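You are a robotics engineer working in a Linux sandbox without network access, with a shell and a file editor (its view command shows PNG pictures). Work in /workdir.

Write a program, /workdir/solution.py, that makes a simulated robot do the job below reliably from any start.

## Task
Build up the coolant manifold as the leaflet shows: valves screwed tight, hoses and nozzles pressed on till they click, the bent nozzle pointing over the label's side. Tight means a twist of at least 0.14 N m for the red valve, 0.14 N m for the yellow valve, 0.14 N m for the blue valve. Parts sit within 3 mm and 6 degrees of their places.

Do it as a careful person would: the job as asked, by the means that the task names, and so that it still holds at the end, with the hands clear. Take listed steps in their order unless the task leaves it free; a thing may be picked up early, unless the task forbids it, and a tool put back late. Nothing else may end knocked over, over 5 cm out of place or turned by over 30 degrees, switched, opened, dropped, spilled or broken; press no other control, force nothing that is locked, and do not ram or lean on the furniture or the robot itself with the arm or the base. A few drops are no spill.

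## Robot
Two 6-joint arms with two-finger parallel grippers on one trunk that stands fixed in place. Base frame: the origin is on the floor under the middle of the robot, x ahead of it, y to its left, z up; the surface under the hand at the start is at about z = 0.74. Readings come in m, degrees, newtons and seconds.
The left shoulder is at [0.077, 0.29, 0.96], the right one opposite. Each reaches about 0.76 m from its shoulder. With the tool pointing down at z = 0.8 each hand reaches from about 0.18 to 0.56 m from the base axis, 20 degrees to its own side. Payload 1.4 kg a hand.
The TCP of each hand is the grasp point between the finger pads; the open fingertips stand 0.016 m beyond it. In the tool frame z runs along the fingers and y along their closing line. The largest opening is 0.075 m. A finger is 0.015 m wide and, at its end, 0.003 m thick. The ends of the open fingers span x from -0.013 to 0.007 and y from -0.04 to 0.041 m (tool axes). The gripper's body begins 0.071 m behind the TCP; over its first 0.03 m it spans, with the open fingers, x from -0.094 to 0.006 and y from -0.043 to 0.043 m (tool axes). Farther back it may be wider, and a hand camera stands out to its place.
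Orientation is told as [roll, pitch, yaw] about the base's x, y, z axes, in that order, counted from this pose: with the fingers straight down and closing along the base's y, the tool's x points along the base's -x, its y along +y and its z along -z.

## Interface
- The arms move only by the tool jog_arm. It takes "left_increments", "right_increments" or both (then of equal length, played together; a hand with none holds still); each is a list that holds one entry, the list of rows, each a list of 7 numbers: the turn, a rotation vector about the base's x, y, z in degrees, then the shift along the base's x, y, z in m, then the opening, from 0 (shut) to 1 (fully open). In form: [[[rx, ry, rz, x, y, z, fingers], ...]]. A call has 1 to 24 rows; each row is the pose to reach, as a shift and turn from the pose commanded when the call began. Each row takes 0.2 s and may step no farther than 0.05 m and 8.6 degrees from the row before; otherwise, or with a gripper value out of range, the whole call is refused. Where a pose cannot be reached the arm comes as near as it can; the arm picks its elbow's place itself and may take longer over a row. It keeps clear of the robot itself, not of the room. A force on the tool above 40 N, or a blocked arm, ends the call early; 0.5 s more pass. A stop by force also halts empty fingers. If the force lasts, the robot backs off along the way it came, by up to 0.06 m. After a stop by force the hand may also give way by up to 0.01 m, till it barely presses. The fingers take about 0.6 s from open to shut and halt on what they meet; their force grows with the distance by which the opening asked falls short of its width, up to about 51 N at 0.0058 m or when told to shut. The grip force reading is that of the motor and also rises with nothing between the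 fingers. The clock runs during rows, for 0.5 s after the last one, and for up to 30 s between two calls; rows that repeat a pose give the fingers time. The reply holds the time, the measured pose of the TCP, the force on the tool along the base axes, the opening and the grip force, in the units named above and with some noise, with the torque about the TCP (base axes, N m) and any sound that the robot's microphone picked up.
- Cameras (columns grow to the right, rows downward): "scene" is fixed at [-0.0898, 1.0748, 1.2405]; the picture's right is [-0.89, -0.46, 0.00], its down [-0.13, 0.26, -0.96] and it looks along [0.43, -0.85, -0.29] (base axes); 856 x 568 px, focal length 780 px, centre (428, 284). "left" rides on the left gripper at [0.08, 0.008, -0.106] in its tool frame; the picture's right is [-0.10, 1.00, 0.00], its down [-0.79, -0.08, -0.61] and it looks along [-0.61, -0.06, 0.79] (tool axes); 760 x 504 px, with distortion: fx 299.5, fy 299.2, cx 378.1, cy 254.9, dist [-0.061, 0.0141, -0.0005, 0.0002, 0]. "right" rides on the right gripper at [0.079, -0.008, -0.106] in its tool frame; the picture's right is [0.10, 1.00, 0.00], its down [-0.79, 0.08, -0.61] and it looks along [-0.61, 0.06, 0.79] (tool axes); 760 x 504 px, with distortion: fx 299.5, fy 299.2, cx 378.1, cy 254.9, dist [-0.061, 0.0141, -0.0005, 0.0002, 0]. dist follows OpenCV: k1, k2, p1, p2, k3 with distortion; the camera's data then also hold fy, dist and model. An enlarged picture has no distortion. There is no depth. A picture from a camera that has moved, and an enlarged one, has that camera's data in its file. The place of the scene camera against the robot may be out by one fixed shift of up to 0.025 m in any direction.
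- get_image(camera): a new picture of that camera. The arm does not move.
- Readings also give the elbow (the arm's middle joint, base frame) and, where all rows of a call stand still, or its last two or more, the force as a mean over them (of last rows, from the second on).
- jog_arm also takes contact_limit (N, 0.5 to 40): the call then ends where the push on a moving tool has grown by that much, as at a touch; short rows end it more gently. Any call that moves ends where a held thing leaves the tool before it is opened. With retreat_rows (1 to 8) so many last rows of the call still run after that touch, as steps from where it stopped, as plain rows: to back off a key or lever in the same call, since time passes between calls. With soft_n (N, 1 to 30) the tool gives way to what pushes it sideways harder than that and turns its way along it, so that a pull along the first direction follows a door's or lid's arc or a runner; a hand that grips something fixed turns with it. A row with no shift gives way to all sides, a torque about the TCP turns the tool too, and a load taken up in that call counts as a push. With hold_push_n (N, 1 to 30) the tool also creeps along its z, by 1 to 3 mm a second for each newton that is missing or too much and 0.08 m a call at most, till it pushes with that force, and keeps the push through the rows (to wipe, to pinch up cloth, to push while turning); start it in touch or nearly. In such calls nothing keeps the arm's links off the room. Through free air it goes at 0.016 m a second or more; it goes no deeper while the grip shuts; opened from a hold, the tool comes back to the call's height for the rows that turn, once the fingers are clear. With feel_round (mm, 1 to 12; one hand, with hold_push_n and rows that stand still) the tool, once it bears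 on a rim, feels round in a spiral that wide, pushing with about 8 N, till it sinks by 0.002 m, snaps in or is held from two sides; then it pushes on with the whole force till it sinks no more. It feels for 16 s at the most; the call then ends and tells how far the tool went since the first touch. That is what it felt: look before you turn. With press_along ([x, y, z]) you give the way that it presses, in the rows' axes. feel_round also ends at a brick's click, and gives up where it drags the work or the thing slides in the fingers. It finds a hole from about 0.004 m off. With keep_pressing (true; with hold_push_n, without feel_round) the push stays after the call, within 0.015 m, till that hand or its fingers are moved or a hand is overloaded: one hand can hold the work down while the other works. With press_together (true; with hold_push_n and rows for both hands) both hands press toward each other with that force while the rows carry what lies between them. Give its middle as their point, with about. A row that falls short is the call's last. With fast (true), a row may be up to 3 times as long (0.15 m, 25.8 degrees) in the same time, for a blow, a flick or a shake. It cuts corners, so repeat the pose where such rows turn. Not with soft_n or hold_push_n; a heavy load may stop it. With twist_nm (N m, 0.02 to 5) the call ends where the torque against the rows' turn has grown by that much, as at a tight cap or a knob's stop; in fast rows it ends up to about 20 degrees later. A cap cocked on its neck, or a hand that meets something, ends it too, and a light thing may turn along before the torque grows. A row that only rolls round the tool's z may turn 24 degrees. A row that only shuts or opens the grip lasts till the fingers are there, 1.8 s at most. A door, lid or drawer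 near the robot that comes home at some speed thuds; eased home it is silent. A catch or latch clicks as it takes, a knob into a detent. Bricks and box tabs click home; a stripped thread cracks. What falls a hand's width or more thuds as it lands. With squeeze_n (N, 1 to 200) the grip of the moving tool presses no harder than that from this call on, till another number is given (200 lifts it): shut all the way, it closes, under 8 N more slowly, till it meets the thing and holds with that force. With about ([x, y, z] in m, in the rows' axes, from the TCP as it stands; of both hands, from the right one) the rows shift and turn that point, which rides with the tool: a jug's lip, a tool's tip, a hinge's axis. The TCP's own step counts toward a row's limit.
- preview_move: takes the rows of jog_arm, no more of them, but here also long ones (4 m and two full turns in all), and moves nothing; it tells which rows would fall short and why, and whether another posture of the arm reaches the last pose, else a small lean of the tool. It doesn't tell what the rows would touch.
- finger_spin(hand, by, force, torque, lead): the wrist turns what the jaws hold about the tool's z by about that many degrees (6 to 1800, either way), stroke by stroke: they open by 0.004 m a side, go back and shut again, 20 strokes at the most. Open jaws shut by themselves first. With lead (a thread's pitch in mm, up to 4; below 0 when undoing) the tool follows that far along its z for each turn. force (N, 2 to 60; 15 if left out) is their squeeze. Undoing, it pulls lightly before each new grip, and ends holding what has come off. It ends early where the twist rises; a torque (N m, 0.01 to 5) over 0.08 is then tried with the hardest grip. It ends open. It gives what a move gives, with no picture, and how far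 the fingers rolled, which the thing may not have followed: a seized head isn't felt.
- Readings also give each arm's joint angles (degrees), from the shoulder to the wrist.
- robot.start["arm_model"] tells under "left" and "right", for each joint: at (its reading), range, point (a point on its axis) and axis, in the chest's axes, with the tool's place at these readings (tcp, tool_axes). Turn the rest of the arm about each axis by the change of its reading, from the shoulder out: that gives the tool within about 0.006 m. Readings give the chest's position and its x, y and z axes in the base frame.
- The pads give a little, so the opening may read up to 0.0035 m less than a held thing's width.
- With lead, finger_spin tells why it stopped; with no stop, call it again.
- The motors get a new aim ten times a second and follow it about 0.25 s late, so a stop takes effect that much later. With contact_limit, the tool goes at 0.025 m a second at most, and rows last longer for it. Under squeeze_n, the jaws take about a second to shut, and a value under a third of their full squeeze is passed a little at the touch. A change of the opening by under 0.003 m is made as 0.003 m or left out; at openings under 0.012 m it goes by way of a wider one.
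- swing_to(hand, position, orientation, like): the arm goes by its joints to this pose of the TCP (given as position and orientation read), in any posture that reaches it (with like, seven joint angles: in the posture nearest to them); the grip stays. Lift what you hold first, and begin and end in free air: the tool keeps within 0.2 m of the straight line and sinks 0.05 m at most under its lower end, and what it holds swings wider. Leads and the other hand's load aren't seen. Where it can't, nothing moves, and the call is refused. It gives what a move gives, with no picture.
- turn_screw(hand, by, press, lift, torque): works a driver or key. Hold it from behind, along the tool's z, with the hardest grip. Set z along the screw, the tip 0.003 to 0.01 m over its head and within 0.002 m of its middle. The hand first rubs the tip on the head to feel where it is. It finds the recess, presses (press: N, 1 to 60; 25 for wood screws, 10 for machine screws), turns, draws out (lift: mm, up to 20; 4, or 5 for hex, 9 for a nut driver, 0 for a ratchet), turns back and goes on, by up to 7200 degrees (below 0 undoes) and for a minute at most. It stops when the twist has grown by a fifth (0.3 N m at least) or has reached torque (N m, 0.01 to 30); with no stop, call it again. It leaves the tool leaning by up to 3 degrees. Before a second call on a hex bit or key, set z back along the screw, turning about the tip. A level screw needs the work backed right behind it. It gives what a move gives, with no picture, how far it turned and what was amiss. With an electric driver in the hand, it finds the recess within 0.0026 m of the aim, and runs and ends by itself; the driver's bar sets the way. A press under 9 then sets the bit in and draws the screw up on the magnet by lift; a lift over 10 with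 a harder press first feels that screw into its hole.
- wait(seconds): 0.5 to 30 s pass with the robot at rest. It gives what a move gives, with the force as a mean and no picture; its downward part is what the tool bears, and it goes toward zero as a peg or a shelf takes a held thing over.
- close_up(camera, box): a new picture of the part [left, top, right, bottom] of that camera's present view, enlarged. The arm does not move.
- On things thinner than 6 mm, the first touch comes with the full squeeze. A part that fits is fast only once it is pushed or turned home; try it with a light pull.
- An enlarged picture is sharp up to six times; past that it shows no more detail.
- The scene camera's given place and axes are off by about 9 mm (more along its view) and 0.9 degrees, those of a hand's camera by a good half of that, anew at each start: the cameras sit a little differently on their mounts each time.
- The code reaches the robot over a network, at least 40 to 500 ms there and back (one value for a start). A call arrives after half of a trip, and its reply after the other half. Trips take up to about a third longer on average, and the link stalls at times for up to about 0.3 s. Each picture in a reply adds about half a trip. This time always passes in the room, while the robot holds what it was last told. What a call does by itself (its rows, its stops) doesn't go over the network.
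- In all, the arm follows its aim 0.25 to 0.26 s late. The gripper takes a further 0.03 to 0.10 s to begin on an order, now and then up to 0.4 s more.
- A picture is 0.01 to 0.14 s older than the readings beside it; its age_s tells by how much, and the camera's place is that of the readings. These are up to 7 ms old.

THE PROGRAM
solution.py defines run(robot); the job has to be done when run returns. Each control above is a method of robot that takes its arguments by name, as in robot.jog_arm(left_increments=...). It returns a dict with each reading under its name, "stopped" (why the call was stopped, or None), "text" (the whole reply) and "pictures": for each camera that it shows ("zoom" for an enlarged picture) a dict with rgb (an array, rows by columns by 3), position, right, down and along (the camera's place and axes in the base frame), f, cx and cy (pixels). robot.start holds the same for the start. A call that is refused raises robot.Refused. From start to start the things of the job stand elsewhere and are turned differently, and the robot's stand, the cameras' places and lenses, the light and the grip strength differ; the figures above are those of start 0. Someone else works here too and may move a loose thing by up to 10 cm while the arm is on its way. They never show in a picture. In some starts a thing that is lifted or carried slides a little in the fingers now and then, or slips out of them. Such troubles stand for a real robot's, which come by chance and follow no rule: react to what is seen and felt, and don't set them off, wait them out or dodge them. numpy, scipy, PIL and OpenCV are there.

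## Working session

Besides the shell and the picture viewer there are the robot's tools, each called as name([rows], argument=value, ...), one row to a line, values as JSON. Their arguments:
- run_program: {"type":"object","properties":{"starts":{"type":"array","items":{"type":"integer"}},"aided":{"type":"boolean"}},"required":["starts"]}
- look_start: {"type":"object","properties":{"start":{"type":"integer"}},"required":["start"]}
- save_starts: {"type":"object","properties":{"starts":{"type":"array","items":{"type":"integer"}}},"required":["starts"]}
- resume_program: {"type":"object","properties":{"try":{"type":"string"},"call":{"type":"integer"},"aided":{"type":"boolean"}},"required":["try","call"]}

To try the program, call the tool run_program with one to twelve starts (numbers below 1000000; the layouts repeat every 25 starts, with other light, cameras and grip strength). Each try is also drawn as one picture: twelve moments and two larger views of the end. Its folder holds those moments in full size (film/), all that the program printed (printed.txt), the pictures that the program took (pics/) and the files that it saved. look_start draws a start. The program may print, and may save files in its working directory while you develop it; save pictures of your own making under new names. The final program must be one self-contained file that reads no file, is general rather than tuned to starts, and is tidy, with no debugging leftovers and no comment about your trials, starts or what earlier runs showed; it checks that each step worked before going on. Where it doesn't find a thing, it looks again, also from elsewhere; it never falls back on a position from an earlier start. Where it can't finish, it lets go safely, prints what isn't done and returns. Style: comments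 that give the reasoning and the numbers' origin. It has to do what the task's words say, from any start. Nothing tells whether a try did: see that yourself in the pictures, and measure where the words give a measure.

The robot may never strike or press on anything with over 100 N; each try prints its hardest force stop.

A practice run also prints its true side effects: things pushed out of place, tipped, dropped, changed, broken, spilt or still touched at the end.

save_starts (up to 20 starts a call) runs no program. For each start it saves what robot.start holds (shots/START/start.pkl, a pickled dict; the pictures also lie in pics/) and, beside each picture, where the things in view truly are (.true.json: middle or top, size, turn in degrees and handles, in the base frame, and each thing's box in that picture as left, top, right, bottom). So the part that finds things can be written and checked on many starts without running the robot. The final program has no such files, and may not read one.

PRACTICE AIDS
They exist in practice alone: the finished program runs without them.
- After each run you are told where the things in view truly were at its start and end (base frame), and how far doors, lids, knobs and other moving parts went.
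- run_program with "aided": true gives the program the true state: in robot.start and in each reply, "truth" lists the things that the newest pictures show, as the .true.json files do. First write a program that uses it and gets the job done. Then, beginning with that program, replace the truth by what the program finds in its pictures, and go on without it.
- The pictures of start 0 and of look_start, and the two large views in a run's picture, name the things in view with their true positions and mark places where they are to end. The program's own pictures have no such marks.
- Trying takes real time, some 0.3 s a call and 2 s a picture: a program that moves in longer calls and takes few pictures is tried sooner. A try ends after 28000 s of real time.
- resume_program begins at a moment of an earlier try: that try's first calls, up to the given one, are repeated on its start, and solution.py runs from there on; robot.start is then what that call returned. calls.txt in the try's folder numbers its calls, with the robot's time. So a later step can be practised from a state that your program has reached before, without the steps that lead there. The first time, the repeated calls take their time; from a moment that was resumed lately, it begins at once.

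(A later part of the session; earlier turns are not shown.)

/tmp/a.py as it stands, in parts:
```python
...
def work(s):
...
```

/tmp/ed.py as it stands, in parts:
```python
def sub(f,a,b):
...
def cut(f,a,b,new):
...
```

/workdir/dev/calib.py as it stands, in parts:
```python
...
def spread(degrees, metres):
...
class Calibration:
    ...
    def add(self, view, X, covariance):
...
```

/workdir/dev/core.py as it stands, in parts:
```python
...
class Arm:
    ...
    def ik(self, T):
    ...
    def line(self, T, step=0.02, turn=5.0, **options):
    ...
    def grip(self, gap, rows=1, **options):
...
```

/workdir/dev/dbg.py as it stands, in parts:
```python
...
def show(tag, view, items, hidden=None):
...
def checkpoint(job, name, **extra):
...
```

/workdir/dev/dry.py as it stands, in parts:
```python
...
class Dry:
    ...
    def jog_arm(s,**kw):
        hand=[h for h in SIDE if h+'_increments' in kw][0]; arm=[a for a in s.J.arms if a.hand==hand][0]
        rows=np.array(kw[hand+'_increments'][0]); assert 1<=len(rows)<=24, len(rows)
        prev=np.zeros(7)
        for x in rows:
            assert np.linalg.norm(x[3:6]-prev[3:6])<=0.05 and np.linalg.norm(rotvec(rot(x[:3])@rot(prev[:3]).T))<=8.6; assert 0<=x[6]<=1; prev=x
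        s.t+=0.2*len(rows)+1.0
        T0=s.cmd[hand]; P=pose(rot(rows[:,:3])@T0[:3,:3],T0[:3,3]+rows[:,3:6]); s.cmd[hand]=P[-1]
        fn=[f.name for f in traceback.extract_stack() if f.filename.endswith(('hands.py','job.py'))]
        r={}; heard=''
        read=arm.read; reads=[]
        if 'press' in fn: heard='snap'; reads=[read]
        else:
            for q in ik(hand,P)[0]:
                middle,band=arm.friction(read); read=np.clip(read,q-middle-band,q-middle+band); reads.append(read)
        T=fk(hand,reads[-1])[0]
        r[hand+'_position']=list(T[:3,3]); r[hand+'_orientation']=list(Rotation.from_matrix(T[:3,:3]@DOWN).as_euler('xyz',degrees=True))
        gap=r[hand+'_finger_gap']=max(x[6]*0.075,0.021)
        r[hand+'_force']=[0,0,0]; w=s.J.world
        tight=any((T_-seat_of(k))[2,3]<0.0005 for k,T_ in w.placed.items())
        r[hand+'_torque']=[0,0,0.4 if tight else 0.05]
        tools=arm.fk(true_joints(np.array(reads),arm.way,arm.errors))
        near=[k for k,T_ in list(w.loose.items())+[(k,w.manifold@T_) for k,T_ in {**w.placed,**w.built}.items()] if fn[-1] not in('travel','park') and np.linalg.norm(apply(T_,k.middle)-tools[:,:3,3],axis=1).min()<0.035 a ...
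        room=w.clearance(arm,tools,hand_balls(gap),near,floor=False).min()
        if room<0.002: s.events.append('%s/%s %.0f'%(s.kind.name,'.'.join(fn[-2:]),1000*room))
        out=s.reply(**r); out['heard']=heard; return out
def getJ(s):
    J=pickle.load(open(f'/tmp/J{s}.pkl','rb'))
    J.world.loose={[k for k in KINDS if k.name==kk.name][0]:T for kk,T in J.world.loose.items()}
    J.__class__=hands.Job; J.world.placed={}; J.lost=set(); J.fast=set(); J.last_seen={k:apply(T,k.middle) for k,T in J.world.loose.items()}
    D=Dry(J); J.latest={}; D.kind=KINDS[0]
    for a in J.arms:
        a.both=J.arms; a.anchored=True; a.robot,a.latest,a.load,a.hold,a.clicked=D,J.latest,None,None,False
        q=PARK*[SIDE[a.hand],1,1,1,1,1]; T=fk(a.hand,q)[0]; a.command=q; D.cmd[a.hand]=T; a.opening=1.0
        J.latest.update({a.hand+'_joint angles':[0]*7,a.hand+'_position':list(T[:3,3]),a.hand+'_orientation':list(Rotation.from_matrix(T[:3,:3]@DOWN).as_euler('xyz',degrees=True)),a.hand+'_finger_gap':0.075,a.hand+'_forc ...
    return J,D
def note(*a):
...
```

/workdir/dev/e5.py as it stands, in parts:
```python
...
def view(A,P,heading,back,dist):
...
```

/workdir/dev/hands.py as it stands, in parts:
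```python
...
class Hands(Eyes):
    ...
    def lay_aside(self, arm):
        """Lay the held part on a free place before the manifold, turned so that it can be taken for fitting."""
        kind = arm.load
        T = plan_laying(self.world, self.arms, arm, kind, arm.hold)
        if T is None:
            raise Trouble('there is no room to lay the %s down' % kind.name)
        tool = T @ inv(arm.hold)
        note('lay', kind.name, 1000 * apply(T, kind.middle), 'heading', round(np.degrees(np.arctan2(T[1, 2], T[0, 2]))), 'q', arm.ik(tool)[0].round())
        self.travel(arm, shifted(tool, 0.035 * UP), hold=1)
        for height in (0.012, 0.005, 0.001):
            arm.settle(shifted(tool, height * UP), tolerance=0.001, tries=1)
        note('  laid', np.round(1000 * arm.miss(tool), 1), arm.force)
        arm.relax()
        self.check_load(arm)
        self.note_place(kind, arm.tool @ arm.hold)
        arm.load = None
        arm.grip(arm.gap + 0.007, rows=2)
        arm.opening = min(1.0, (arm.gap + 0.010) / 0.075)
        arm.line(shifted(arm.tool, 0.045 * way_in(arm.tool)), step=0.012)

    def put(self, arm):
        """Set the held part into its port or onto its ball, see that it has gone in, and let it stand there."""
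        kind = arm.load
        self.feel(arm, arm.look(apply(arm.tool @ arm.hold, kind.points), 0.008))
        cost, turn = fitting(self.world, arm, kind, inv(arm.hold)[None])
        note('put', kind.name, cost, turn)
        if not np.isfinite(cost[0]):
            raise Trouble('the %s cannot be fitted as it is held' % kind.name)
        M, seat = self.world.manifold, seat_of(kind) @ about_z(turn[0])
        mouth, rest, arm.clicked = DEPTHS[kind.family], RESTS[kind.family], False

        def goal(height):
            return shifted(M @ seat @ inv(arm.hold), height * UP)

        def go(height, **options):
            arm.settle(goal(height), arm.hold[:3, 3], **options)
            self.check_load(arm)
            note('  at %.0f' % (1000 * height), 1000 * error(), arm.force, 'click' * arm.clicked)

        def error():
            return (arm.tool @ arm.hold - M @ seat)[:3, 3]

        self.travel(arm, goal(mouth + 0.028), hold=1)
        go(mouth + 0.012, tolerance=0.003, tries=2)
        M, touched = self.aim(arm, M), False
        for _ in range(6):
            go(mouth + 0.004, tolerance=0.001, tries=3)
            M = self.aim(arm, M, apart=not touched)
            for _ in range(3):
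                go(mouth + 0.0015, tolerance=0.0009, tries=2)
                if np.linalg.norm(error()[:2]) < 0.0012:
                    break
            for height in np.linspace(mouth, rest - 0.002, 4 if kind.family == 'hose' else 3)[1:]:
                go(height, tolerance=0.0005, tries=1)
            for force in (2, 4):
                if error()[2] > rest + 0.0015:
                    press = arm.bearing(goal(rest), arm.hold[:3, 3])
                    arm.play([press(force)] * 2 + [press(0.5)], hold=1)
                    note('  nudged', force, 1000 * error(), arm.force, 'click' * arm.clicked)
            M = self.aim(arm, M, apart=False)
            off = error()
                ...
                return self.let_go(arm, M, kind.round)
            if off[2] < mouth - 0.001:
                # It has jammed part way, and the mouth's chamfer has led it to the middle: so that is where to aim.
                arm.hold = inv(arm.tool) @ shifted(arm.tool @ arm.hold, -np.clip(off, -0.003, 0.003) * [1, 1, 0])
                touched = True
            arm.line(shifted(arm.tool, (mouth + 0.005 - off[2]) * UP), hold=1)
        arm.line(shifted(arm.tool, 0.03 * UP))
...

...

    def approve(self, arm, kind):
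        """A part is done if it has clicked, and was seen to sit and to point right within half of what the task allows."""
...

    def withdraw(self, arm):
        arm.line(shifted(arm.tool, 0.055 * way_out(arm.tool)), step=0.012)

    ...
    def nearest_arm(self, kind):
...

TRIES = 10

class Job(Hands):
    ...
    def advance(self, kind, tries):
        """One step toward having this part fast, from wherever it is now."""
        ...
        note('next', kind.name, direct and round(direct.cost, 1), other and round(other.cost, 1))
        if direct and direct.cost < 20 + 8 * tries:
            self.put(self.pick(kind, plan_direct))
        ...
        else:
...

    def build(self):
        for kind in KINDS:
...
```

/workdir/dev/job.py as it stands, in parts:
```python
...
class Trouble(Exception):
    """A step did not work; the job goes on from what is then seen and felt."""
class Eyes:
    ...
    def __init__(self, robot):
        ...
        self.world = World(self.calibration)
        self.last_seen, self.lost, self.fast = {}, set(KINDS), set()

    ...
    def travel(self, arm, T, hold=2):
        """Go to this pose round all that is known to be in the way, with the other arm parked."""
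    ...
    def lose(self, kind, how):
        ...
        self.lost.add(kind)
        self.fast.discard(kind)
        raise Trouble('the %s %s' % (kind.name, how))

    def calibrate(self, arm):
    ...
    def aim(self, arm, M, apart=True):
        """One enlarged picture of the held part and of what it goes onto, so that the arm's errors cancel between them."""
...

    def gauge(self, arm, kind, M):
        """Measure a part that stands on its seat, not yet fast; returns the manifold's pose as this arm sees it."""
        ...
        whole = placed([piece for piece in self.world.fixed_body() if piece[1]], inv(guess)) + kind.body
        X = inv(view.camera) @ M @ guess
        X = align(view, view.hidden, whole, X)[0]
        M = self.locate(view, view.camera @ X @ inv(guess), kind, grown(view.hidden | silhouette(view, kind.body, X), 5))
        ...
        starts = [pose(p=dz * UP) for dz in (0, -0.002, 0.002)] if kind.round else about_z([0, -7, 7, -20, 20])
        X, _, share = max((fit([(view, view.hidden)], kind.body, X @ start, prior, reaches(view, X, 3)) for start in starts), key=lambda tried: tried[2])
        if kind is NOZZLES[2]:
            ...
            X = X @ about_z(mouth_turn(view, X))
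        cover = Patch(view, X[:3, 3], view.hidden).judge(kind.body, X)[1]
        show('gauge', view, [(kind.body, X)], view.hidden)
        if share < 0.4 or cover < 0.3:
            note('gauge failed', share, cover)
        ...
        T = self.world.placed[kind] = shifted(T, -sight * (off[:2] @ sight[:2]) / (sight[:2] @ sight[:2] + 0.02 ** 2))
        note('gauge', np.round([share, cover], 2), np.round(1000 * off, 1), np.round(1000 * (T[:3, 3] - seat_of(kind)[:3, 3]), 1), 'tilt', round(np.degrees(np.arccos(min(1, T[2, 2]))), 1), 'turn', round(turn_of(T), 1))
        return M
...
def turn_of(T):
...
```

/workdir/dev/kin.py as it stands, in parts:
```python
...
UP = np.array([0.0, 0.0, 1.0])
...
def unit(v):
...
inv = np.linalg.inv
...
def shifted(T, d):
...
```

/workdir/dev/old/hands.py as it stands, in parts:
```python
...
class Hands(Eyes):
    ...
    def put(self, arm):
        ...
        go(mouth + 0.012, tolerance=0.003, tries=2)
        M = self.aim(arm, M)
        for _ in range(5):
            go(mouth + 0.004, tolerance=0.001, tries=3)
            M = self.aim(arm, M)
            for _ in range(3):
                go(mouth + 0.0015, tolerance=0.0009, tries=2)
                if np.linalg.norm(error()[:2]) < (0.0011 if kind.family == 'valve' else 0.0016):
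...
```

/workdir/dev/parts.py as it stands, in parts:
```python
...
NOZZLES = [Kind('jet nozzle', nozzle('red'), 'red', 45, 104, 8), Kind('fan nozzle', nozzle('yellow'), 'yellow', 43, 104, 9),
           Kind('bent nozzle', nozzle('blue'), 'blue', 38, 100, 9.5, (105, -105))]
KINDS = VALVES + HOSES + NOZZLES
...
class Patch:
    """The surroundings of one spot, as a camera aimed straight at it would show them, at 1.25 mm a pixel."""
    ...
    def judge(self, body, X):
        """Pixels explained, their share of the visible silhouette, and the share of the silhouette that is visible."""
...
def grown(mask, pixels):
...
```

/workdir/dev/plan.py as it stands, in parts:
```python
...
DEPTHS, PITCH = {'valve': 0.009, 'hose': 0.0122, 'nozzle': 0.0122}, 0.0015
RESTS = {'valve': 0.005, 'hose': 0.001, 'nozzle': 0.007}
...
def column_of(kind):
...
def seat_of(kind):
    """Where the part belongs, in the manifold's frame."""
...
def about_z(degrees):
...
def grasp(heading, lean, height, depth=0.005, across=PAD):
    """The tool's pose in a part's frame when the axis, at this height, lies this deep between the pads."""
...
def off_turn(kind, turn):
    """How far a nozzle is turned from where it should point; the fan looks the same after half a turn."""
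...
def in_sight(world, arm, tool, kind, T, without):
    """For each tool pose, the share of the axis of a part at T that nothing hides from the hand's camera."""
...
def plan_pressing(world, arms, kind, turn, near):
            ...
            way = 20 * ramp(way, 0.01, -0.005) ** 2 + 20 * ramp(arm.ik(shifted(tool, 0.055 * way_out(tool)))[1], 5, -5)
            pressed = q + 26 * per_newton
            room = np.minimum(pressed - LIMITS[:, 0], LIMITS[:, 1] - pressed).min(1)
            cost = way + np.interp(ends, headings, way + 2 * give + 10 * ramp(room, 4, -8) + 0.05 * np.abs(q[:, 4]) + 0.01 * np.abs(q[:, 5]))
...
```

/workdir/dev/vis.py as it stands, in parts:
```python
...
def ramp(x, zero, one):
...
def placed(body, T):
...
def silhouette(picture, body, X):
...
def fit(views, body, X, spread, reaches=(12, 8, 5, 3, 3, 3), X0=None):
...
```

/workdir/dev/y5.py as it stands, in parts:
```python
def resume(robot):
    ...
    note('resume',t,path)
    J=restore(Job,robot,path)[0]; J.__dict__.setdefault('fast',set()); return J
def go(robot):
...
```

```bash
cd /workdir/dev; cat > /tmp/e.py <<'EOF'
import sys; sys.path.insert(0,'/tmp')
from ed import *
# put: pattern along the line of sight
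sub('hands.py',"            return shifted(M @ seat @ inv(arm.hold), height * UP)\n","            return shifted(M @ seat @ inv(arm.hold), height * UP + short * back)\n")
sub('hands.py',"        mouth, rest, arm.clicked = DEPTHS[kind.family], RESTS[kind.family], False\n",
"""        mouth, rest, arm.clicked = DEPTHS[kind.family], RESTS[kind.family], False
        short, back = 0.0, -unit((M @ seat @ inv(arm.hold))[:3, 2] * [1, 1, 0])
""")
sub('hands.py',"""        M, touched = self.aim(arm, M), False
        for _ in range(6):
            go(mouth + 0.004, tolerance=0.001, tries=3)
            M = self.aim(arm, M, apart=not touched)
""","""        M = self.aim(arm, M)
        # A picture is least sure along its line of sight, so that is the way along which further tries are spread.
        for short in np.array([0.6 * (kind.family != 'valve'), 1.8, 3.0, -1.0, 1.0, -2.2]) / 1000:
            go(mouth + 0.004, tolerance=0.001, tries=3)
            M = self.aim(arm, M)
""")
sub('hands.py',"                if np.linalg.norm(error()[:2]) < 0.0012:","                if np.linalg.norm((error() - short * back)[:2]) < 0.0012:")
cut('hands.py',"            if off[2] < mouth - 0.001:\n","            arm.line(shifted(arm.tool, (mouth + 0.005","")
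# line of sight when pressing
sub('plan.py',"            pressed = q + 26 * per_newton\n","""            way += 15 * ramp(in_sight(world, arm, tool, kind, world.manifold @ seat_of(kind), column_of(kind)), 0.9, 0.3)
            pressed = q + 26 * per_newton
""")
sub('job.py',"""        X = inv(view.camera) @ M @ guess
        lean, off =""","""        X, hidden = inv(view.camera) @ M @ guess, view.hidden | self.nearer_columns(view, M, kind)
        lean, off =""")
sub('job.py',"max((fit([(view, view.hidden)], kind.body, X @ start","max((fit([(view, hidden)], kind.body, X @ start")
sub('job.py',"""        cover = Patch(view, X[:3, 3], view.hidden).judge(kind.body, X)[1]
        show('gauge', view, [(kind.body, X)], view.hidden)
""","""        _, cover, visible = Patch(view, X[:3, 3], hidden).judge(kind.body, X)
        show('gauge', view, [(kind.body, X)], hidden)
        if visible < 0.15:
            raise Trouble('the %s cannot be seen from here' % kind.name)
""")
sub('job.py',"note('gauge', np.round([share, cover], 2)","note('gauge', np.round([share, cover, visible], 2)")
sub('job.py',"    def gauge(self","""    def nearer_columns(self, view, M, kind):
        \"\"\"The pixels of the fitted parts that stand nearer to the camera than this one; all stand in a row along y.\"\"\"
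        X = inv(view.camera) @ M
        away = {other: abs(inv(X)[1, 3] - seat_of(other)[1, 3]) for other in KINDS}
        nearer = [piece for other, T in self.world.built.items() if away[other] < away[kind] for piece in placed(other.body, T)]
        return grown(silhouette(view, nearer, X), 6)

    def gauge(self""")
# order of work
sub('job.py',"        self.last_seen, self.lost, self.fast = {}, set(KINDS), set()","        self.last_seen, self.laid, self.lost, self.fast = {}, dict.fromkeys(KINDS, 0), set(KINDS), set()")
sub('job.py',"        self.fast.discard(kind)\n","        self.fast.discard(kind)\n        self.laid[kind] = 0\n")
sub('hands.py',"        arm.load = None\n        arm.grip(arm.gap + 0.007","        arm.load = None\n        self.laid[kind] += 1\n        arm.grip(arm.gap + 0.007")
sub('hands.py',"direct.cost < 20 + 8 * tries:","direct.cost < 20 + 12 * self.laid[kind]:")
cut('hands.py',"    def approve(self","    def withdraw",'''    def approve(self, arm, kind, share=0.42):
        """A part is done if it has clicked, and was seen to sit and to point within this share of the task's 6 degrees."""
        T = self.world.placed[kind]
        if kind in self.fast and (T - seat_of(kind))[2, 3] < 0.0043 * share and (kind.round or abs(off_turn(kind, turn_of(T))) < 6 * share):
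            self.world.built[kind] = seat_of(kind) @ about_z(turn_of(self.world.placed.pop(kind)))
            self.withdraw(arm)
        return kind in self.world.built

''')
sub('hands.py',"TRIES = 10","TRIES = 24")
cut('hands.py',"    def build(self):",None,'''    def fit_part(self, kind):
        """Work on a part till it is done. A step that could not even begin may rest on a false reading of where the
        part is, so it is sought anew; the third such step ends the work."""
        idle = 0
        for tries in range(TRIES):
            if kind in self.world.built or idle == 3:
                break
            clock = self.latest['time']
            try:
                self.advance(kind, tries)
            except Trouble as trouble:
                print('%s: %s' % (kind.name, trouble))
                note('TROUBLE', trouble)
                if self.latest['time'] == clock or kind in self.lost and 'nowhere' in str(trouble):
                    idle += 1
                    self.lost.add(kind)
            checkpoint(self, '%03d' % STATE['n'])
        if kind not in self.world.built:
            raise Trouble('the %s could not be fitted' % kind.name)

    def inspect(self, kind):
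        """A last look at a nozzle, from 0.1 m off. If a later step has moved it, it no longer counts as done."""
        tool = self.world.manifold @ seat_of(kind) @ grasp(np.arange(-40, 41, 20.0), np.full(5, 20.0), np.full(5, 0.05), 0.06)
        arm = max(self.arms, key=lambda arm: arm.ik(tool)[1].max() + 10 * (arm is self.nearest_arm(kind)))
        arm.opening = 1.0
        self.travel(arm, tool[arm.ik(tool)[1].argmax()], hold=3)
        self.world.placed[kind] = self.world.built.pop(kind)
        self.gauge(arm, kind, self.world.manifold)
        self.approve(arm, kind, 0.7)

    def build(self):
        for kind in KINDS:
            self.fit_part(kind)
        for kind in NOZZLES:
            try:
                self.inspect(kind)
            except Trouble as trouble:
                print('%s: %s' % (kind.name, trouble))
                note('TROUBLE', trouble)
            self.fit_part(kind)
''')
sub('dry.py',"J.fast=set();","J.fast=set(); J.laid=dict.fromkeys(KINDS,0);")
sub('dry.py',"'stopped':None})","'stopped':None,'time':0})")
EOF
python3 /tmp/e.py; sed -i "s/J.__dict__.setdefault('fast',set()); return J/J.__dict__.setdefault('laid',dict.fromkeys(KINDS,0)); return J/" y2.py y4.py y5.py
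nohup ./both.sh dry.py 900 > /tmp/dry.txt 2>&1 &
sleep 560; cat /tmp/a.txt /tmp/b.txt | cut -c1-400
```

```text
L0 Traceback (most recent call last):
  File "/workdir/dev/dry.py", line 77, in <module>
    try: J.build()
         ~~~~~~~^^
  File "/workdir/dev/hands.py", line 382, in build
    self.fit_part(kind)
    ~~~~~~~~~~~~~^^^^^^
  File "/workdir/dev/hands.py", line 359, in fit_part
    self.advance(kind, tries)
    ~~~~~~~~~~~~^^^^^^^^^^^^^
  File "/workdir/dev/dry.py", line 71, in adv
    def adv(s,kind,*a): D.kind=kind; return _adv(s,kind,*a)
                                            ~~~~^^^^^^^^^^^
  File "/workdir/dev/hands.py", line 342, in advance
    self.put(self.pick(kind, plan_direct))
             ~~~~~~~~~^^^^^^^^^^^^^^^^^^^
  File "/workdir/dev/dry.py", line 68, in pick
    def pick(s,kind,*a): D.kind=kind; return _pick(s,kind,*a)
                                             ~~~~~^^^^^^^^^^^
  File "/workdir/dev/hands.py", line 48, in pick
    note('  closing', arm.gap, np.round(1000 * arm.miss(tool), 1), self.latest[arm.hand + '_gripper_force'])
                                                                   ~~~~~~~~~~~^^^^^^^^^^^^^^^^^^^^^^^^^^^^^
KeyError: 'right_gripper_force'
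 cpu 30 sim 662 calls 293 lays 2 above 2 early [] risky [('medium hose', np.float64(19.4))] trouble [] touch []
L1 Traceback (most recent call last):
  File "/workdir/dev/dry.py", line 77, in <module>
    try: J.build()
         ~~~~~~~^^
  File "/workdir/dev/hands.py", line 382, in build
    self.fit_part(kind)
    ~~~~~~~~~~~~~^^^^^^
  File "/workdir/dev/hands.py", line 359, in fit_part
    self.advance(kind, tries)
    ~~~~~~~~~~~~^^^^^^^^^^^^^
  File "/workdir/dev/dry.py", line 71, in adv
    def adv(s,kind,*a): D.kind=kind; return _adv(s,kind,*a)
                                            ~~~~^^^^^^^^^^^
  File "/workdir/dev/hands.py", line 342, in advance
    self.put(self.pick(kind, plan_direct))
             ~~~~~~~~~^^^^^^^^^^^^^^^^^^^
  File "/workdir/dev/dry.py", line 68, in pick
    def pick(s,kind,*a): D.kind=kind; return _pick(s,kind,*a)
                                             ~~~~~^^^^^^^^^^^
  File "/workdir/dev/hands.py", line 48, in pick
    note('  closing', arm.gap, np.round(1000 * arm.miss(tool), 1), self.latest[arm.hand + '_gripper_force'])
                                                                   ~~~~~~~~~~~^^^^^^^^^^^^^^^^^^^^^^^^^^^^^
KeyError: 'right_gripper_force'
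 cpu 47 sim 830 calls 378 lays 4 above 3 early [] risky [('fan nozzle', np.float64(14.0))] trouble [] touch ['red valve/stroke.sweep 1', 'red valve/stroke.sweep 2']
L2 Traceback (most recent call last):
  File "/workdir/dev/dry.py", line 77, in <module>
    try: J.build()
         ~~~~~~~^^
  File "/workdir/dev/hands.py", line 382, in build
    self.fit_part(kind)
    ~~~~~~~~~~~~~^^^^^^
  File "/workdir/dev/hands.py", line 359, in fit_part
    self.advance(kind, tries)
    ~~~~~~~~~~~~^^^^^^^^^^^^^
  File "/workdir/dev/dry.py", line 71, in adv
    def adv(s,kind,*a): D.kind=kind; return _adv(s,kind,*a)
                                            ~~~~^^^^^^^^^^^
  File "/workdir/dev/hands.py", line 342, in advance
    self.put(self.pick(kind, plan_direct))
             ~~~~~~~~~^^^^^^^^^^^^^^^^^^^
  File "/workdir/dev/dry.py", line 68, in pick
    def pick(s,kind,*a): D.kind=kind; return _pick(s,kind,*a)
                                             ~~~~~^^^^^^^^^^^
  File "/workdir/dev/hands.py", line 48, in pick
    note('  closing', arm.gap, np.round(1000 * arm.miss(tool), 1), self.latest[arm.hand + '_gripper_force'])
                                                                   ~~~~~~~~~~~^^^^^^^^^^^^^^^^^^^^^^^^^^^^^
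KeyError: 'left_gripper_force'
 cpu 11 sim 202 calls 89 lays 1 above 0 early [] risky [('yellow valve', np.float64(18.4))] trouble [] touch []
L3 Traceback (most recent call last):
  File "/workdir/dev/dry.py", line 77, in <module>
    try: J.build()
         ~~~~~~~^^
  File "/workdir/dev/hands.py", line 382, in build
    self.fit_part(kind)
    ~~~~~~~~~~~~~^^^^^^
  File "/workdir/dev/hands.py", line 359, in fit_part
    self.advance(kind, tries)
    ~~~~~~~~~~~~^^^^^^^^^^^^^
  File "/workdir/dev/dry.py", line 71, in adv
    def adv(s,kind,*a): D.kind=kind; return _adv(s,kind,*a)
                                            ~~~~^^^^^^^^^^^
  File "/workdir/dev/hands.py", line 342, in advance
    self.put(self.pick(kind, plan_direct))
             ~~~~~~~~~^^^^^^^^^^^^^^^^^^^
  File "/workdir/dev/dry.py", line 68, in pick
    def pick(s,kind,*a): D.kind=kind; return _pick(s,kind,*a)
                                             ~~~~~^^^^^^^^^^^
  File "/workdir/dev/hands.py", line 48, in pick
    note('  closing', arm.gap, np.round(1000 * arm.miss(tool), 1), self.latest[arm.hand + '_gripper_force'])
                                                                   ~~~~~~~~~~~^^^^^^^^^^^^^^^^^^^^^^^^^^^^^
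KeyError: 'right_gripper_force'
 cpu 37 sim 646 calls 277 lays 3 above 1 early ['fan nozzle'] risky [('short hose', np.float64(14.0))] trouble [] touch []
L4 Traceback (most recent call last):
  File "/workdir/dev/dry.py", line 77, in <module>
    try: J.build()
         ~~~~~~~^^
  File "/workdir/dev/hands.py", line 382, in build
    self.fit_part(kind)
    ~~~~~~~~~~~~~^^^^^^
  File "/workdir/dev/hands.py", line 359, in fit_part
    self.advance(kind, tries)
    ~~~~~~~~~~~~^^^^^^^^^^^^^
  File "/workdir/dev/dry.py", line 71, in adv
    def adv(s,kind,*a): D.kind=kind; return _adv(s,kind,*a)
                                            ~~~~^^^^^^^^^^^
  File "/workdir/dev/hands.py", line 342, in advance
    self.put(self.pick(kind, plan_direct))
             ~~~~~~~~~^^^^^^^^^^^^^^^^^^^
  File "/workdir/dev/dry.py", line 68, in pick
    def pick(s,kind,*a): D.kind=kind; return _pick(s,kind,*a)
                                             ~~~~~^^^^^^^^^^^
  File "/workdir/dev/hands.py", line 48, in pick
    note('  closing', arm.gap, np.round(1000 * arm.miss(tool), 1), self.latest[arm.hand + '_gripper_force'])
                                                                   ~~~~~~~~~~~^^^^^^^^^^^^^^^^^^^^^^^^^^^^^
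KeyError: 'right_gripper_force'
 cpu 46 sim 832 calls 376 lays 4 above 3 early ['yellow valve'] risky [('fan nozzle', np.float64(14.0))] trouble [] touch ['medium hose/move_aside.pick 0', 'red valve/stroke.sweep 1', 'red valve/stroke.sweep 2']
L5 Traceback (most recent call last):
  File "/workdir/dev/dry.py", line 77, in <module>
    try: J.build()
         ~~~~~~~^^
  File "/workdir/dev/hands.py", line 382, in build
    self.fit_part(kind)
    ~~~~~~~~~~~~~^^^^^^
  File "/workdir/dev/hands.py", line 359, in fit_part
    self.advance(kind, tries)
    ~~~~~~~~~~~~^^^^^^^^^^^^^
  File "/workdir/dev/dry.py", line 71, in adv
    def adv(s,kind,*a): D.kind=kind; return _adv(s,kind,*a)
                                            ~~~~^^^^^^^^^^^
  File "/workdir/dev/hands.py", line 348, in advance
    self.move_aside(kind)
    ~~~~~~~~~~~~~~~^^^^^^
  File "/workdir/dev/hands.py", line 302, in move_aside
    self.lay_aside(self.pick(kind, plan_any))
                   ~~~~~~~~~^^^^^^^^^^^^^^^^
  File "/workdir/dev/dry.py", line 68, in pick
    def pick(s,kind,*a): D.kind=kind; return _pick(s,kind,*a)
                                             ~~~~~^^^^^^^^^^^
  File "/workdir/dev/hands.py", line 48, in pick
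    note('  closing', arm.gap, np.round(1000 * arm.miss(tool), 1), self.latest[arm.hand + '_gripper_force'])
                                                                   ~~~~~~~~~~~^^^^^^^^^^^^^^^^^^^^^^^^^^^^^
KeyError: 'right_gripper_force'
 cpu 53 sim 884 calls 409 lays 6 above 3 early ['jet nozzle'] risky [] trouble [] touch []
L6 Traceback (most recent call last):
  File "/workdir/dev/dry.py", line 77, in <module>
    try: J.build()
         ~~~~~~~^^
  File "/workdir/dev/hands.py", line 382, in build
    self.fit_part(kind)
    ~~~~~~~~~~~~~^^^^^^
  File "/workdir/dev/hands.py", line 359, in fit_part
    self.advance(kind, tries)
    ~~~~~~~~~~~~^^^^^^^^^^^^^
  File "/workdir/dev/dry.py", line 71, in adv
    def adv(s,kind,*a): D.kind=kind; return _adv(s,kind,*a)
                                            ~~~~^^^^^^^^^^^
  File "/workdir/dev/hands.py", line 348, in advance
    self.move_aside(kind)
    ~~~~~~~~~~~~~~~^^^^^^
  File "/workdir/dev/hands.py", line 302, in move_aside
    self.lay_aside(self.pick(kind, plan_any))
                   ~~~~~~~~~^^^^^^^^^^^^^^^^
  File "/workdir/dev/dry.py", line 68, in pick
    def pick(s,kind,*a): D.kind=kind; return _pick(s,kind,*a)
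                                             ~~~~~^^^^^^^^^^^
  File "/workdir/dev/hands.py", line 48, in pick
    note('  closing', arm.gap, np.round(1000 * arm.miss(tool), 1), self.latest[arm.hand + '_gripper_force'])
                                                                   ~~~~~~~~~~~^^^^^^^^^^^^^^^^^^^^^^^^^^^^^
KeyError: 'right_gripper_force'
 cpu 24 sim 771 calls 351 lays 4 above 3 early ['bent nozzle'] risky [] trouble [] touch ['jet nozzle/move_aside.pick 2']
L7 Traceback (most recent call last):
  File "/workdir/dev/dry.py", line 77, in <module>
    try: J.build()
         ~~~~~~~^^
  File "/workdir/dev/hands.py", line 382, in build
    self.fit_part(kind)
    ~~~~~~~~~~~~~^^^^^^
  File "/workdir/dev/hands.py", line 359, in fit_part
    self.advance(kind, tries)
    ~~~~~~~~~~~~^^^^^^^^^^^^^
  File "/workdir/dev/dry.py", line 71, in adv
    def adv(s,kind,*a): D.kind=kind; return _adv(s,kind,*a)
                                            ~~~~^^^^^^^^^^^
  File "/workdir/dev/hands.py", line 342, in advance
    self.put(self.pick(kind, plan_direct))
             ~~~~~~~~~^^^^^^^^^^^^^^^^^^^
  File "/workdir/dev/dry.py", line 68, in pick
    def pick(s,kind,*a): D.kind=kind; return _pick(s,kind,*a)
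                                             ~~~~~^^^^^^^^^^^
  File "/workdir/dev/hands.py", line 48, in pick
    note('  closing', arm.gap, np.round(1000 * arm.miss(tool), 1), self.latest[arm.hand + '_gripper_force'])
                                                                   ~~~~~~~~~~~^^^^^^^^^^^^^^^^^^^^^^^^^^^^^
KeyError: 'right_gripper_force'
 cpu 33 sim 833 calls 387 lays 5 above 3 early ['jet nozzle'] risky [('fan nozzle', np.float64(14.1))] trouble [] touch []
L8 Traceback (most recent call last):
  File "/workdir/dev/dry.py", line 77, in <module>
    try: J.build()
         ~~~~~~~^^
  File "/workdir/dev/hands.py", line 382, in build
    self.fit_part(kind)
    ~~~~~~~~~~~~~^^^^^^
  File "/workdir/dev/hands.py", line 359, in fit_part
    self.advance(kind, tries)
    ~~~~~~~~~~~~^^^^^^^^^^^^^
  File "/workdir/dev/dry.py", line 71, in adv
    def adv(s,kind,*a): D.kind=kind; return _adv(s,kind,*a)
                                            ~~~~^^^^^^^^^^^
  File "/workdir/dev/hands.py", line 342, in advance
    self.put(self.pick(kind, plan_direct))
             ~~~~~~~~~^^^^^^^^^^^^^^^^^^^
  File "/workdir/dev/dry.py", line 68, in pick
    def pick(s,kind,*a): D.kind=kind; return _pick(s,kind,*a)
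                                             ~~~~~^^^^^^^^^^^
  File "/workdir/dev/hands.py", line 48, in pick
    note('  closing', arm.gap, np.round(1000 * arm.miss(tool), 1), self.latest[arm.hand + '_gripper_force'])
                                                                   ~~~~~~~~~~~^^^^^^^^^^^^^^^^^^^^^^^^^^^^^
KeyError: 'right_gripper_force'
 cpu 30 sim 766 calls 344 lays 4 above 3 early ['fan nozzle'] risky [('blue valve', np.float64(19.8)), ('medium hose', np.float64(19.6)), ('jet nozzle', np.float64(14.1))] trouble [] touch ['blue valve/advance.pick 1']
L9 Traceback (most recent call last):
  File "/workdir/dev/dry.py", line 77, in <module>
    try: J.build()
         ~~~~~~~^^
  File "/workdir/dev/hands.py", line 382, in build
    self.fit_part(kind)
    ~~~~~~~~~~~~~^^^^^^
  File "/workdir/dev/hands.py", line 359, in fit_part
    self.advance(kind, tries)
    ~~~~~~~~~~~~^^^^^^^^^^^^^
  File "/workdir/dev/dry.py", line 71, in adv
    def adv(s,kind,*a): D.kind=kind; return _adv(s,kind,*a)
                                            ~~~~^^^^^^^^^^^
  File "/workdir/dev/hands.py", line 348, in advance
    self.move_aside(kind)
    ~~~~~~~~~~~~~~~^^^^^^
  File "/workdir/dev/hands.py", line 302, in move_aside
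    self.lay_aside(self.pick(kind, plan_any))
                   ~~~~~~~~~^^^^^^^^^^^^^^^^
  File "/workdir/dev/dry.py", line 68, in pick
    def pick(s,kind,*a): D.kind=kind; return _pick(s,kind,*a)
                                             ~~~~~^^^^^^^^^^^
  File "/workdir/dev/hands.py", line 48, in pick
    note('  closing', arm.gap, np.round(1000 * arm.miss(tool), 1), self.latest[arm.hand + '_gripper_force'])
                                                                   ~~~~~~~~~~~^^^^^^^^^^^^^^^^^^^^^^^^^^^^^
KeyError: 'right_gripper_force'
 cpu 17 sim 702 calls 318 lays 2 above 3 early [] risky [('jet nozzle', np.float64(22.1))] trouble [] touch []
L10 Traceback (most recent call last):
  File "/workdir/dev/dry.py", line 77, in <module>
    try: J.build()
         ~~~~~~~^^
  File "/workdir/dev/hands.py", line 382, in build
    self.fit_part(kind)
    ~~~~~~~~~~~~~^^^^^^
  File "/workdir/dev/hands.py", line 359, in fit_part
    self.advance(kind, tries)
    ~~~~~~~~~~~~^^^^^^^^^^^^^
  File "/workdir/dev/dry.py", line 71, in adv
    def adv(s,kind,*a): D.kind=kind; return _adv(s,kind,*a)
                                            ~~~~^^^^^^^^^^^
  File "/workdir/dev/hands.py", line 348, in advance
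    self.move_aside(kind)
    ~~~~~~~~~~~~~~~^^^^^^
  File "/workdir/dev/hands.py", line 302, in move_aside
    self.lay_aside(self.pick(kind, plan_any))
                   ~~~~~~~~~^^^^^^^^^^^^^^^^
  File "/workdir/dev/dry.py", line 68, in pick
    def pick(s,kind,*a): D.kind=kind; return _pick(s,kind,*a)
                                             ~~~~~^^^^^^^^^^^
  File "/workdir/dev/hands.py", line 48, in pick
    note('  closing', arm.gap, np.round(1000 * arm.miss(tool), 1), self.latest[arm.hand + '_gripper_force'])
                                                                   ~~~~~~~~~~~^^^^^^^^^^^^^^^^^^^^^^^^^^^^^
KeyError: 'right_gripper_force'
 cpu 28 sim 786 calls 354 lays 4 above 3 early [] risky [('jet nozzle', np.float64(18.8))] trouble [] touch ['jet nozzle/pick.travel 0']
L11 Traceback (most recent call last):
  File "/workdir/dev/dry.py", line 77, in <module>
    try: J.build()
         ~~~~~~~^^
  File "/workdir/dev/hands.py", line 382, in build
    self.fit_part(kind)
    ~~~~~~~~~~~~~^^^^^^
  File "/workdir/dev/hands.py", line 359, in fit_part
    self.advance(kind, tries)
    ~~~~~~~~~~~~^^^^^^^^^^^^^
  File "/workdir/dev/dry.py", line 71, in adv
    def adv(s,kind,*a): D.kind=kind; return _adv(s,kind,*a)
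                                            ~~~~^^^^^^^^^^^
  File "/workdir/dev/hands.py", line 342, in advance
    self.put(self.pick(kind, plan_direct))
             ~~~~~~~~~^^^^^^^^^^^^^^^^^^^
  File "/workdir/dev/dry.py", line 68, in pick
    def pick(s,kind,*a): D.kind=kind; return _pick(s,kind,*a)
                                             ~~~~~^^^^^^^^^^^
< truncated lines 296-312 >
...ind; return _adv(s,kind,*a)
                                            ~~~~^^^^^^^^^^^
  File "/workdir/dev/hands.py", line 342, in advance
    self.put(self.pick(kind, plan_direct))
             ~~~~~~~~~^^^^^^^^^^^^^^^^^^^
  File "/workdir/dev/dry.py", line 68, in pick
    def pick(s,kind,*a): D.kind=kind; return _pick(s,kind,*a)
                                             ~~~~~^^^^^^^^^^^
  File "/workdir/dev/hands.py", line 48, in pick
    note('  closing', arm.gap, np.round(1000 * arm.miss(tool), 1), self.latest[arm.hand + '_gripper_force'])
                                                                   ~~~~~~~~~~~^^^^^^^^^^^^^^^^^^^^^^^^^^^^^
KeyError: 'right_gripper_force'
 cpu 51 sim 882 calls 404 lays 6 above 3 early ['medium hose'] risky [('fan nozzle', np.float64(15.2))] trouble [] touch []
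L13 Traceback (most recent call last):
  File "/workdir/dev/dry.py", line 77, in <module>
    try: J.build()
         ~~~~~~~^^
  File "/workdir/dev/hands.py", line 382, in build
    self.fit_part(kind)
    ~~~~~~~~~~~~~^^^^^^
  File "/workdir/dev/hands.py", line 359, in fit_part
    self.advance(kind, tries)
    ~~~~~~~~~~~~^^^^^^^^^^^^^
  File "/workdir/dev/dry.py", line 71, in adv
    def adv(s,kind,*a): D.kind=kind; return _adv(s,kind,*a)
                                            ~~~~^^^^^^^^^^^
  File "/workdir/dev/hands.py", line 348, in advance
    self.move_aside(kind)
    ~~~~~~~~~~~~~~~^^^^^^
  File "/workdir/dev/hands.py", line 302, in move_aside
    self.lay_aside(self.pick(kind, plan_any))
                   ~~~~~~~~~^^^^^^^^^^^^^^^^
  File "/workdir/dev/dry.py", line 68, in pick
    def pick(s,kind,*a): D.kind=kind; return _pick(s,kind,*a)
                                             ~~~~~^^^^^^^^^^^
  File "/workdir/dev/hands.py", line 48, in pick
    note('  closing', arm.gap, np.round(1000 * arm.miss(tool), 1), self.latest[arm.hand + '_gripper_force'])
                                                                   ~~~~~~~~~~~^^^^^^^^^^^^^^^^^^^^^^^^^^^^^
KeyError: 'right_gripper_force'
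 cpu 74 sim 716 calls 316 lays 4 above 2 early [] risky [('medium hose', np.float64(13.0))] trouble [] touch ['medium hose/move_aside.pick 1']
L14 Traceback (most recent call last):
  File "/workdir/dev/dry.py", line 77, in <module>
    try: J.build()
         ~~~~~~~^^
  File "/workdir/dev/hands.py", line 382, in build
    self.fit_part(kind)
    ~~~~~~~~~~~~~^^^^^^
  File "/workdir/dev/hands.py", line 359, in fit_part
    self.advance(kind, tries)
    ~~~~~~~~~~~~^^^^^^^^^^^^^
  File "/workdir/dev/dry.py", line 71, in adv
    def adv(s,kind,*a): D.kind=kind; return _adv(s,kind,*a)
                                            ~~~~^^^^^^^^^^^
  File "/workdir/dev/hands.py", line 342, in advance
    self.put(self.pick(kind, plan_direct))
             ~~~~~~~~~^^^^^^^^^^^^^^^^^^^
  File "/workdir/dev/dry.py", line 68, in pick
    def pick(s,kind,*a): D.kind=kind; return _pick(s,kind,*a)
                                             ~~~~~^^^^^^^^^^^
  File "/workdir/dev/hands.py", line 48, in pick
    note('  closing', arm.gap, np.round(1000 * arm.miss(tool), 1), self.latest[arm.hand + '_gripper_force'])
                                                                   ~~~~~~~~~~~^^^^^^^^^^^^^^^^^^^^^^^^^^^^^
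KeyError: 'right_gripper_force'
 cpu 62 sim 873 calls 405 lays 6 above 3 early [] risky [('fan nozzle', np.float64(15.1))] trouble [] touch ['fan nozzle/pick.travel -5']
L15 Traceback (most recent call last):
  File "/workdir/dev/dry.py", line 77, in <module>
    try: J.build()
         ~~~~~~~^^
  File "/workdir/dev/hands.py", line 382, in build
    self.fit_part(kind)
    ~~~~~~~~~~~~~^^^^^^
  File "/workdir/dev/hands.py", line 359, in fit_part
    self.advance(kind, tries)
    ~~~~~~~~~~~~^^^^^^^^^^^^^
  File "/workdir/dev/dry.py", line 71, in adv
    def adv(s,kind,*a): D.kind=kind; return _adv(s,kind,*a)
                                            ~~~~^^^^^^^^^^^
  File "/workdir/dev/hands.py", line 342, in advance
    self.put(self.pick(kind, plan_direct))
             ~~~~~~~~~^^^^^^^^^^^^^^^^^^^
  File "/workdir/dev/dry.py", line 68, in pick
    def pick(s,kind,*a): D.kind=kind; return _pick(s,kind,*a)
                                             ~~~~~^^^^^^^^^^^
  File "/workdir/dev/hands.py", line 48, in pick
    note('  closing', arm.gap, np.round(1000 * arm.miss(tool), 1), self.latest[arm.hand + '_gripper_force'])
                                                                   ~~~~~~~~~~~^^^^^^^^^^^^^^^^^^^^^^^^^^^^^
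KeyError: 'right_gripper_force'
 cpu 45 sim 748 calls 338 lays 3 above 3 early [] risky [('jet nozzle', np.float64(14.1))] trouble [] touch []
L16 Traceback (most recent call last):
  File "/workdir/dev/dry.py", line 77, in <module>
    try: J.build()
         ~~~~~~~^^
  File "/workdir/dev/hands.py", line 382, in build
    self.fit_part(kind)
    ~~~~~~~~~~~~~^^^^^^
  File "/workdir/dev/hands.py", line 359, in fit_part
    self.advance(kind, tries)
    ~~~~~~~~~~~~^^^^^^^^^^^^^
  File "/workdir/dev/dry.py", line 71, in adv
    def adv(s,kind,*a): D.kind=kind; return _adv(s,kind,*a)
                                            ~~~~^^^^^^^^^^^
  File "/workdir/dev/hands.py", line 348, in advance
    self.move_aside(kind)
    ~~~~~~~~~~~~~~~^^^^^^
  File "/workdir/dev/hands.py", line 302, in move_aside
    self.lay_aside(self.pick(kind, plan_any))
                   ~~~~~~~~~^^^^^^^^^^^^^^^^
  File "/workdir/dev/dry.py", line 68, in pick
    def pick(s,kind,*a): D.kind=kind; return _pick(s,kind,*a)
                                             ~~~~~^^^^^^^^^^^
  File "/workdir/dev/hands.py", line 48, in pick
    note('  closing', arm.gap, np.round(1000 * arm.miss(tool), 1), self.latest[arm.hand + '_gripper_force'])
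                                                                   ~~~~~~~~~~~^^^^^^^^^^^^^^^^^^^^^^^^^^^^^
KeyError: 'right_gripper_force'
 cpu 27 sim 657 calls 284 lays 2 above 2 early [] risky [] trouble [] touch ['medium hose/move_aside.pick -2', 'medium hose/move_aside.pick 0', 'yellow valve/stroke.sweep 2']
L17 Traceback (most recent call last):
  File "/workdir/dev/dry.py", line 77, in <module>
    try: J.build()
         ~~~~~~~^^
  File "/workdir/dev/hands.py", line 382, in build
    self.fit_part(kind)
    ~~~~~~~~~~~~~^^^^^^
  File "/workdir/dev/hands.py", line 359, in fit_part
    self.advance(kind, tries)
    ~~~~~~~~~~~~^^^^^^^^^^^^^
  File "/workdir/dev/dry.py", line 71, in adv
    def adv(s,kind,*a): D.kind=kind; return _adv(s,kind,*a)
                                            ~~~~^^^^^^^^^^^
  File "/workdir/dev/hands.py", line 348, in advance
    self.move_aside(kind)
    ~~~~~~~~~~~~~~~^^^^^^
  File "/workdir/dev/hands.py", line 302, in move_aside
    self.lay_aside(self.pick(kind, plan_any))
                   ~~~~~~~~~^^^^^^^^^^^^^^^^
  File "/workdir/dev/dry.py", line 68, in pick
    def pick(s,kind,*a): D.kind=kind; return _pick(s,kind,*a)
                                             ~~~~~^^^^^^^^^^^
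  File "/workdir/dev/hands.py", line 48, in pick
    note('  closing', arm.gap, np.round(1000 * arm.miss(tool), 1), self.latest[arm.hand + '_gripper_force'])
                                                                   ~~~~~~~~~~~^^^^^^^^^^^^^^^^^^^^^^^^^^^^^
KeyError: 'right_gripper_force'
 cpu 17 sim 645 calls 274 lays 3 above 1 early [] risky [] trouble [] touch []
L18 Traceback (most recent call last):
  File "/workdir/dev/dry.py", line 77, in <module>
    try: J.build()
         ~~~~~~~^^
  File "/workdir/dev/hands.py", line 382, in build
    self.fit_part(kind)
    ~~~~~~~~~~~~~^^^^^^
  File "/workdir/dev/hands.py", line 359, in fit_part
    self.advance(kind, tries)
    ~~~~~~~~~~~~^^^^^^^^^^^^^
  File "/workdir/dev/dry.py", line 71, in adv
    def adv(s,kind,*a): D.kind=kind; return _adv(s,kind,*a)
                                            ~~~~^^^^^^^^^^^
  File "/workdir/dev/hands.py", line 342, in advance
    self.put(self.pick(kind, plan_direct))
             ~~~~~~~~~^^^^^^^^^^^^^^^^^^^
  File "/workdir/dev/dry.py", line 68, in pick
    def pick(s,kind,*a): D.kind=kind; return _pick(s,kind,*a)
                                             ~~~~~^^^^^^^^^^^
  File "/workdir/dev/hands.py", line 48, in pick
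    note('  closing', arm.gap, np.round(1000 * arm.miss(tool), 1), self.latest[arm.hand + '_gripper_force'])
                                                                   ~~~~~~~~~~~^^^^^^^^^^^^^^^^^^^^^^^^^^^^^
KeyError: 'left_gripper_force'
 cpu 9 sim 388 calls 163 lays 2 above 0 early [] risky [('blue valve', np.float64(14.3))] trouble [] touch []
L19 the fan nozzle could not be fitted cpu 24 sim 818 calls 376 lays 5 above 3 early [] risky [] trouble ['no hand can get at the fan nozzle', 'search fan nozzle'] touch []
L20 Traceback (most recent call last):
  File "/workdir/dev/dry.py", line 77, in <module>
    try: J.build()
         ~~~~~~~^^
  File "/workdir/dev/hands.py", line 382, in build
    self.fit_part(kind)
    ~~~~~~~~~~~~~^^^^^^
  File "/workdir/dev/hands.py", line 359, in fit_part
    self.advance(kind, tries)
    ~~~~~~~~~~~~^^^^^^^^^^^^^
  File "/workdir/dev/dry.py", line 71, in adv
    def adv(s,kind,*a): D.kind=kind; return _adv(s,kind,*a)
                                            ~~~~^^^^^^^^^^^
  File "/workdir/dev/hands.py", line 342, in advance
    self.put(self.pick(kind, plan_direct))
             ~~~~~~~~~^^^^^^^^^^^^^^^^^^^
  File "/workdir/dev/dry.py", line 68, in pick
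    def pick(s,kind,*a): D.kind=kind; return _pick(s,kind,*a)
                                             ~~~~~^^^^^^^^^^^
  File "/workdir/dev/hands.py", line 48, in pick
    note('  closing', arm.gap, np.round(1000 * arm.miss(tool), 1), self.latest[arm.hand + '_gripper_force'])
                                                                   ~~~~~~~~~~~^^^^^^^^^^^^^^^^^^^^^^^^^^^^^
KeyError: 'right_gripper_force'
 cpu 29 sim 833 calls 386 lays 5 above 3 early [] risky [('fan nozzle', np.float64(13.9))] trouble [] touch []
L21 Traceback (most recent call last):
  File "/workdir/dev/dry.py", line 77, in <module>
    try: J.build()
         ~~~~~~~^^
  File "/workdir/dev/hands.py", line 382, in build
    self.fit_part(kind)
    ~~~~~~~~~~~~~^^^^^^
  File "/workdir/dev/hands.py", line 359, in fit_part
    self.advance(kind, tries)
    ~~~~~~~~~~~~^^^^^^^^^^^^^
  File "/workdir/dev/dry.py", line 71, in adv
    def adv(s,kind,*a): D.kind=kind; return _adv(s,kind,*a)
                                            ~~~~^^^^^^^^^^^
  File "/workdir/dev/hands.py", line 342, in advance
    self.put(self.pick(kind, plan_direct))
             ~~~~~~~~~^^^^^^^^^^^^^^^^^^^
  File "/workdir/dev/dry.py", line 68, in pick
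    def pick(s,kind,*a): D.kind=kind; return _pick(s,kind,*a)
                                             ~~~~~^^^^^^^^^^^
  File "/workdir/dev/hands.py", line 48, in pick
    note('  closing', arm.gap, np.round(1000 * arm.miss(tool), 1), self.latest[arm.hand + '_gripper_force'])
                                                                   ~~~~~~~~~~~^^^^^^^^^^^^^^^^^^^^^^^^^^^^^
KeyError: 'left_gripper_force'
 cpu 9 sim 402 calls 165 lays 2 above 0 early [] risky [] trouble [] touch []
L22 Traceback (most recent call last):
  File "/workdir/dev/dry.py", line 77, in <module>
    try: J.build()
         ~~~~~~~^^
  File "/workdir/dev/hands.py", line 382, in build
    self.fit_part(kind)
    ~~~~~~~~~~~~~^^^^^^
  File "/workdir/dev/hands.py", line 359, in fit_part
    self.advance(kind, tries)
    ~~~~~~~~~~~~^^^^^^^^^^^^^
  File "/workdir/dev/dry.py", line 71, in adv
    def adv(s,kind,*a): D.kind=kind; return _adv(s,kind,*a)
                                            ~~~~^^^^^^^^^^^
  File "/workdir/dev/hands.py", line 342, in advance
    self.put(self.pick(kind, plan_direct))
             ~~~~~~~~~^^^^^^^^^^^^^^^^^^^
  File "/workdir/dev/dry.py", line 68, in pick
    def pick(s,kind,*a): D.kind=kind; return _pick(s,kind,*a)
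                                             ~~~~~^^^^^^^^^^^
  File "/workdir/dev/hands.py", line 48, in pick
    note('  closing', arm.gap, np.round(1000 * arm.miss(tool), 1), self.latest[arm.hand + '_gripper_force'])
                                                                   ~~~~~~~~~~~^^^^^^^^^^^^^^^^^^^^^^^^^^^^^
KeyError: 'left_gripper_force'
 cpu 29 sim 836 calls 381 lays 4 above 3 early ['medium hose'] risky [('fan nozzle', np.float64(15.0))] trouble [] touch ['medium hose/move_aside.pick -1']
L23 Traceback (most recent call last):
  File "/workdir/dev/dry.py", line 77, in <module>
    try: J.build()
         ~~~~~~~^^
  File "/workdir/dev/hands.py", line 382, in build
    self.fit_part(kind)
    ~~~~~~~~~~~~~^^^^^^
  File "/workdir/dev/hands.py", line 359, in fit_part
    self.advance(kind, tries)
    ~~~~~~~~~~~~^^^^^^^^^^^^^
  File "/workdir/dev/dry.py", line 71, in adv
    def adv(s,kind,*a): D.kind=kind; return _adv(s,kind,*a)
                                            ~~~~^^^^^^^^^^^
  File "/workdir/dev/hands.py", line 342, in advance
    self.put(self.pick(kind, plan_direct))
             ~~~~~~~~~^^^^^^^^^^^^^^^^^^^
  File "/workdir/dev/dry.py", line 68, in pick
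    def pick(s,kind,*a): D.kind=kind; return _pick(s,kind,*a)
                                             ~~~~~^^^^^^^^^^^
  File "/workdir/dev/hands.py", line 48, in pick
    note('  closing', arm.gap, np.round(1000 * arm.miss(tool), 1), self.latest[arm.hand + '_gripper_force'])
                                                                   ~~~~~~~~~~~^^^^^^^^^^^^^^^^^^^^^^^^^^^^^
KeyError: 'left_gripper_force'
 cpu 2 sim 15 calls 8 lays 0 above 0 early [] risky [('red valve', np.float64(16.3))] trouble [] touch ['red valve/advance.pick -1', 'red valve/advance.pick -2']
L24 Traceback (most recent call last):
  File "/workdir/dev/dry.py", line 77, in <module>
    try: J.build()
         ~~~~~~~^^
  File "/workdir/dev/hands.py", line 382, in build
    self.fit_part(kind)
    ~~~~~~~~~~~~~^^^^^^
  File "/workdir/dev/hands.py", line 359, in fit_part
    self.advance(kind, tries)
    ~~~~~~~~~~~~^^^^^^^^^^^^^
  File "/workdir/dev/dry.py", line 71, in adv
    def adv(s,kind,*a): D.kind=kind; return _adv(s,kind,*a)
                                            ~~~~^^^^^^^^^^^
  File "/workdir/dev/hands.py", line 342, in advance
    self.put(self.pick(kind, plan_direct))
             ~~~~~~~~~^^^^^^^^^^^^^^^^^^^
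  File "/workdir/dev/dry.py", line 68, in pick
    def pick(s,kind,*a): D.kind=kind; return _pick(s,kind,*a)
                                             ~~~~~^^^^^^^^^^^
  File "/workdir/dev/hands.py", line 48, in pick
    note('  closing', arm.gap, np.round(1000 * arm.miss(tool), 1), self.latest[arm.hand + '_gripper_force'])
                                                                   ~~~~~~~~~~~^^^^^^^^^^^^^^^^^^^^^^^^^^^^^
KeyError: 'right_gripper_force'
 cpu 23 sim 788 calls 369 lays 4 above 3 early [] risky [('fan nozzle', np.float64(14.6))] trouble [] touch []
```

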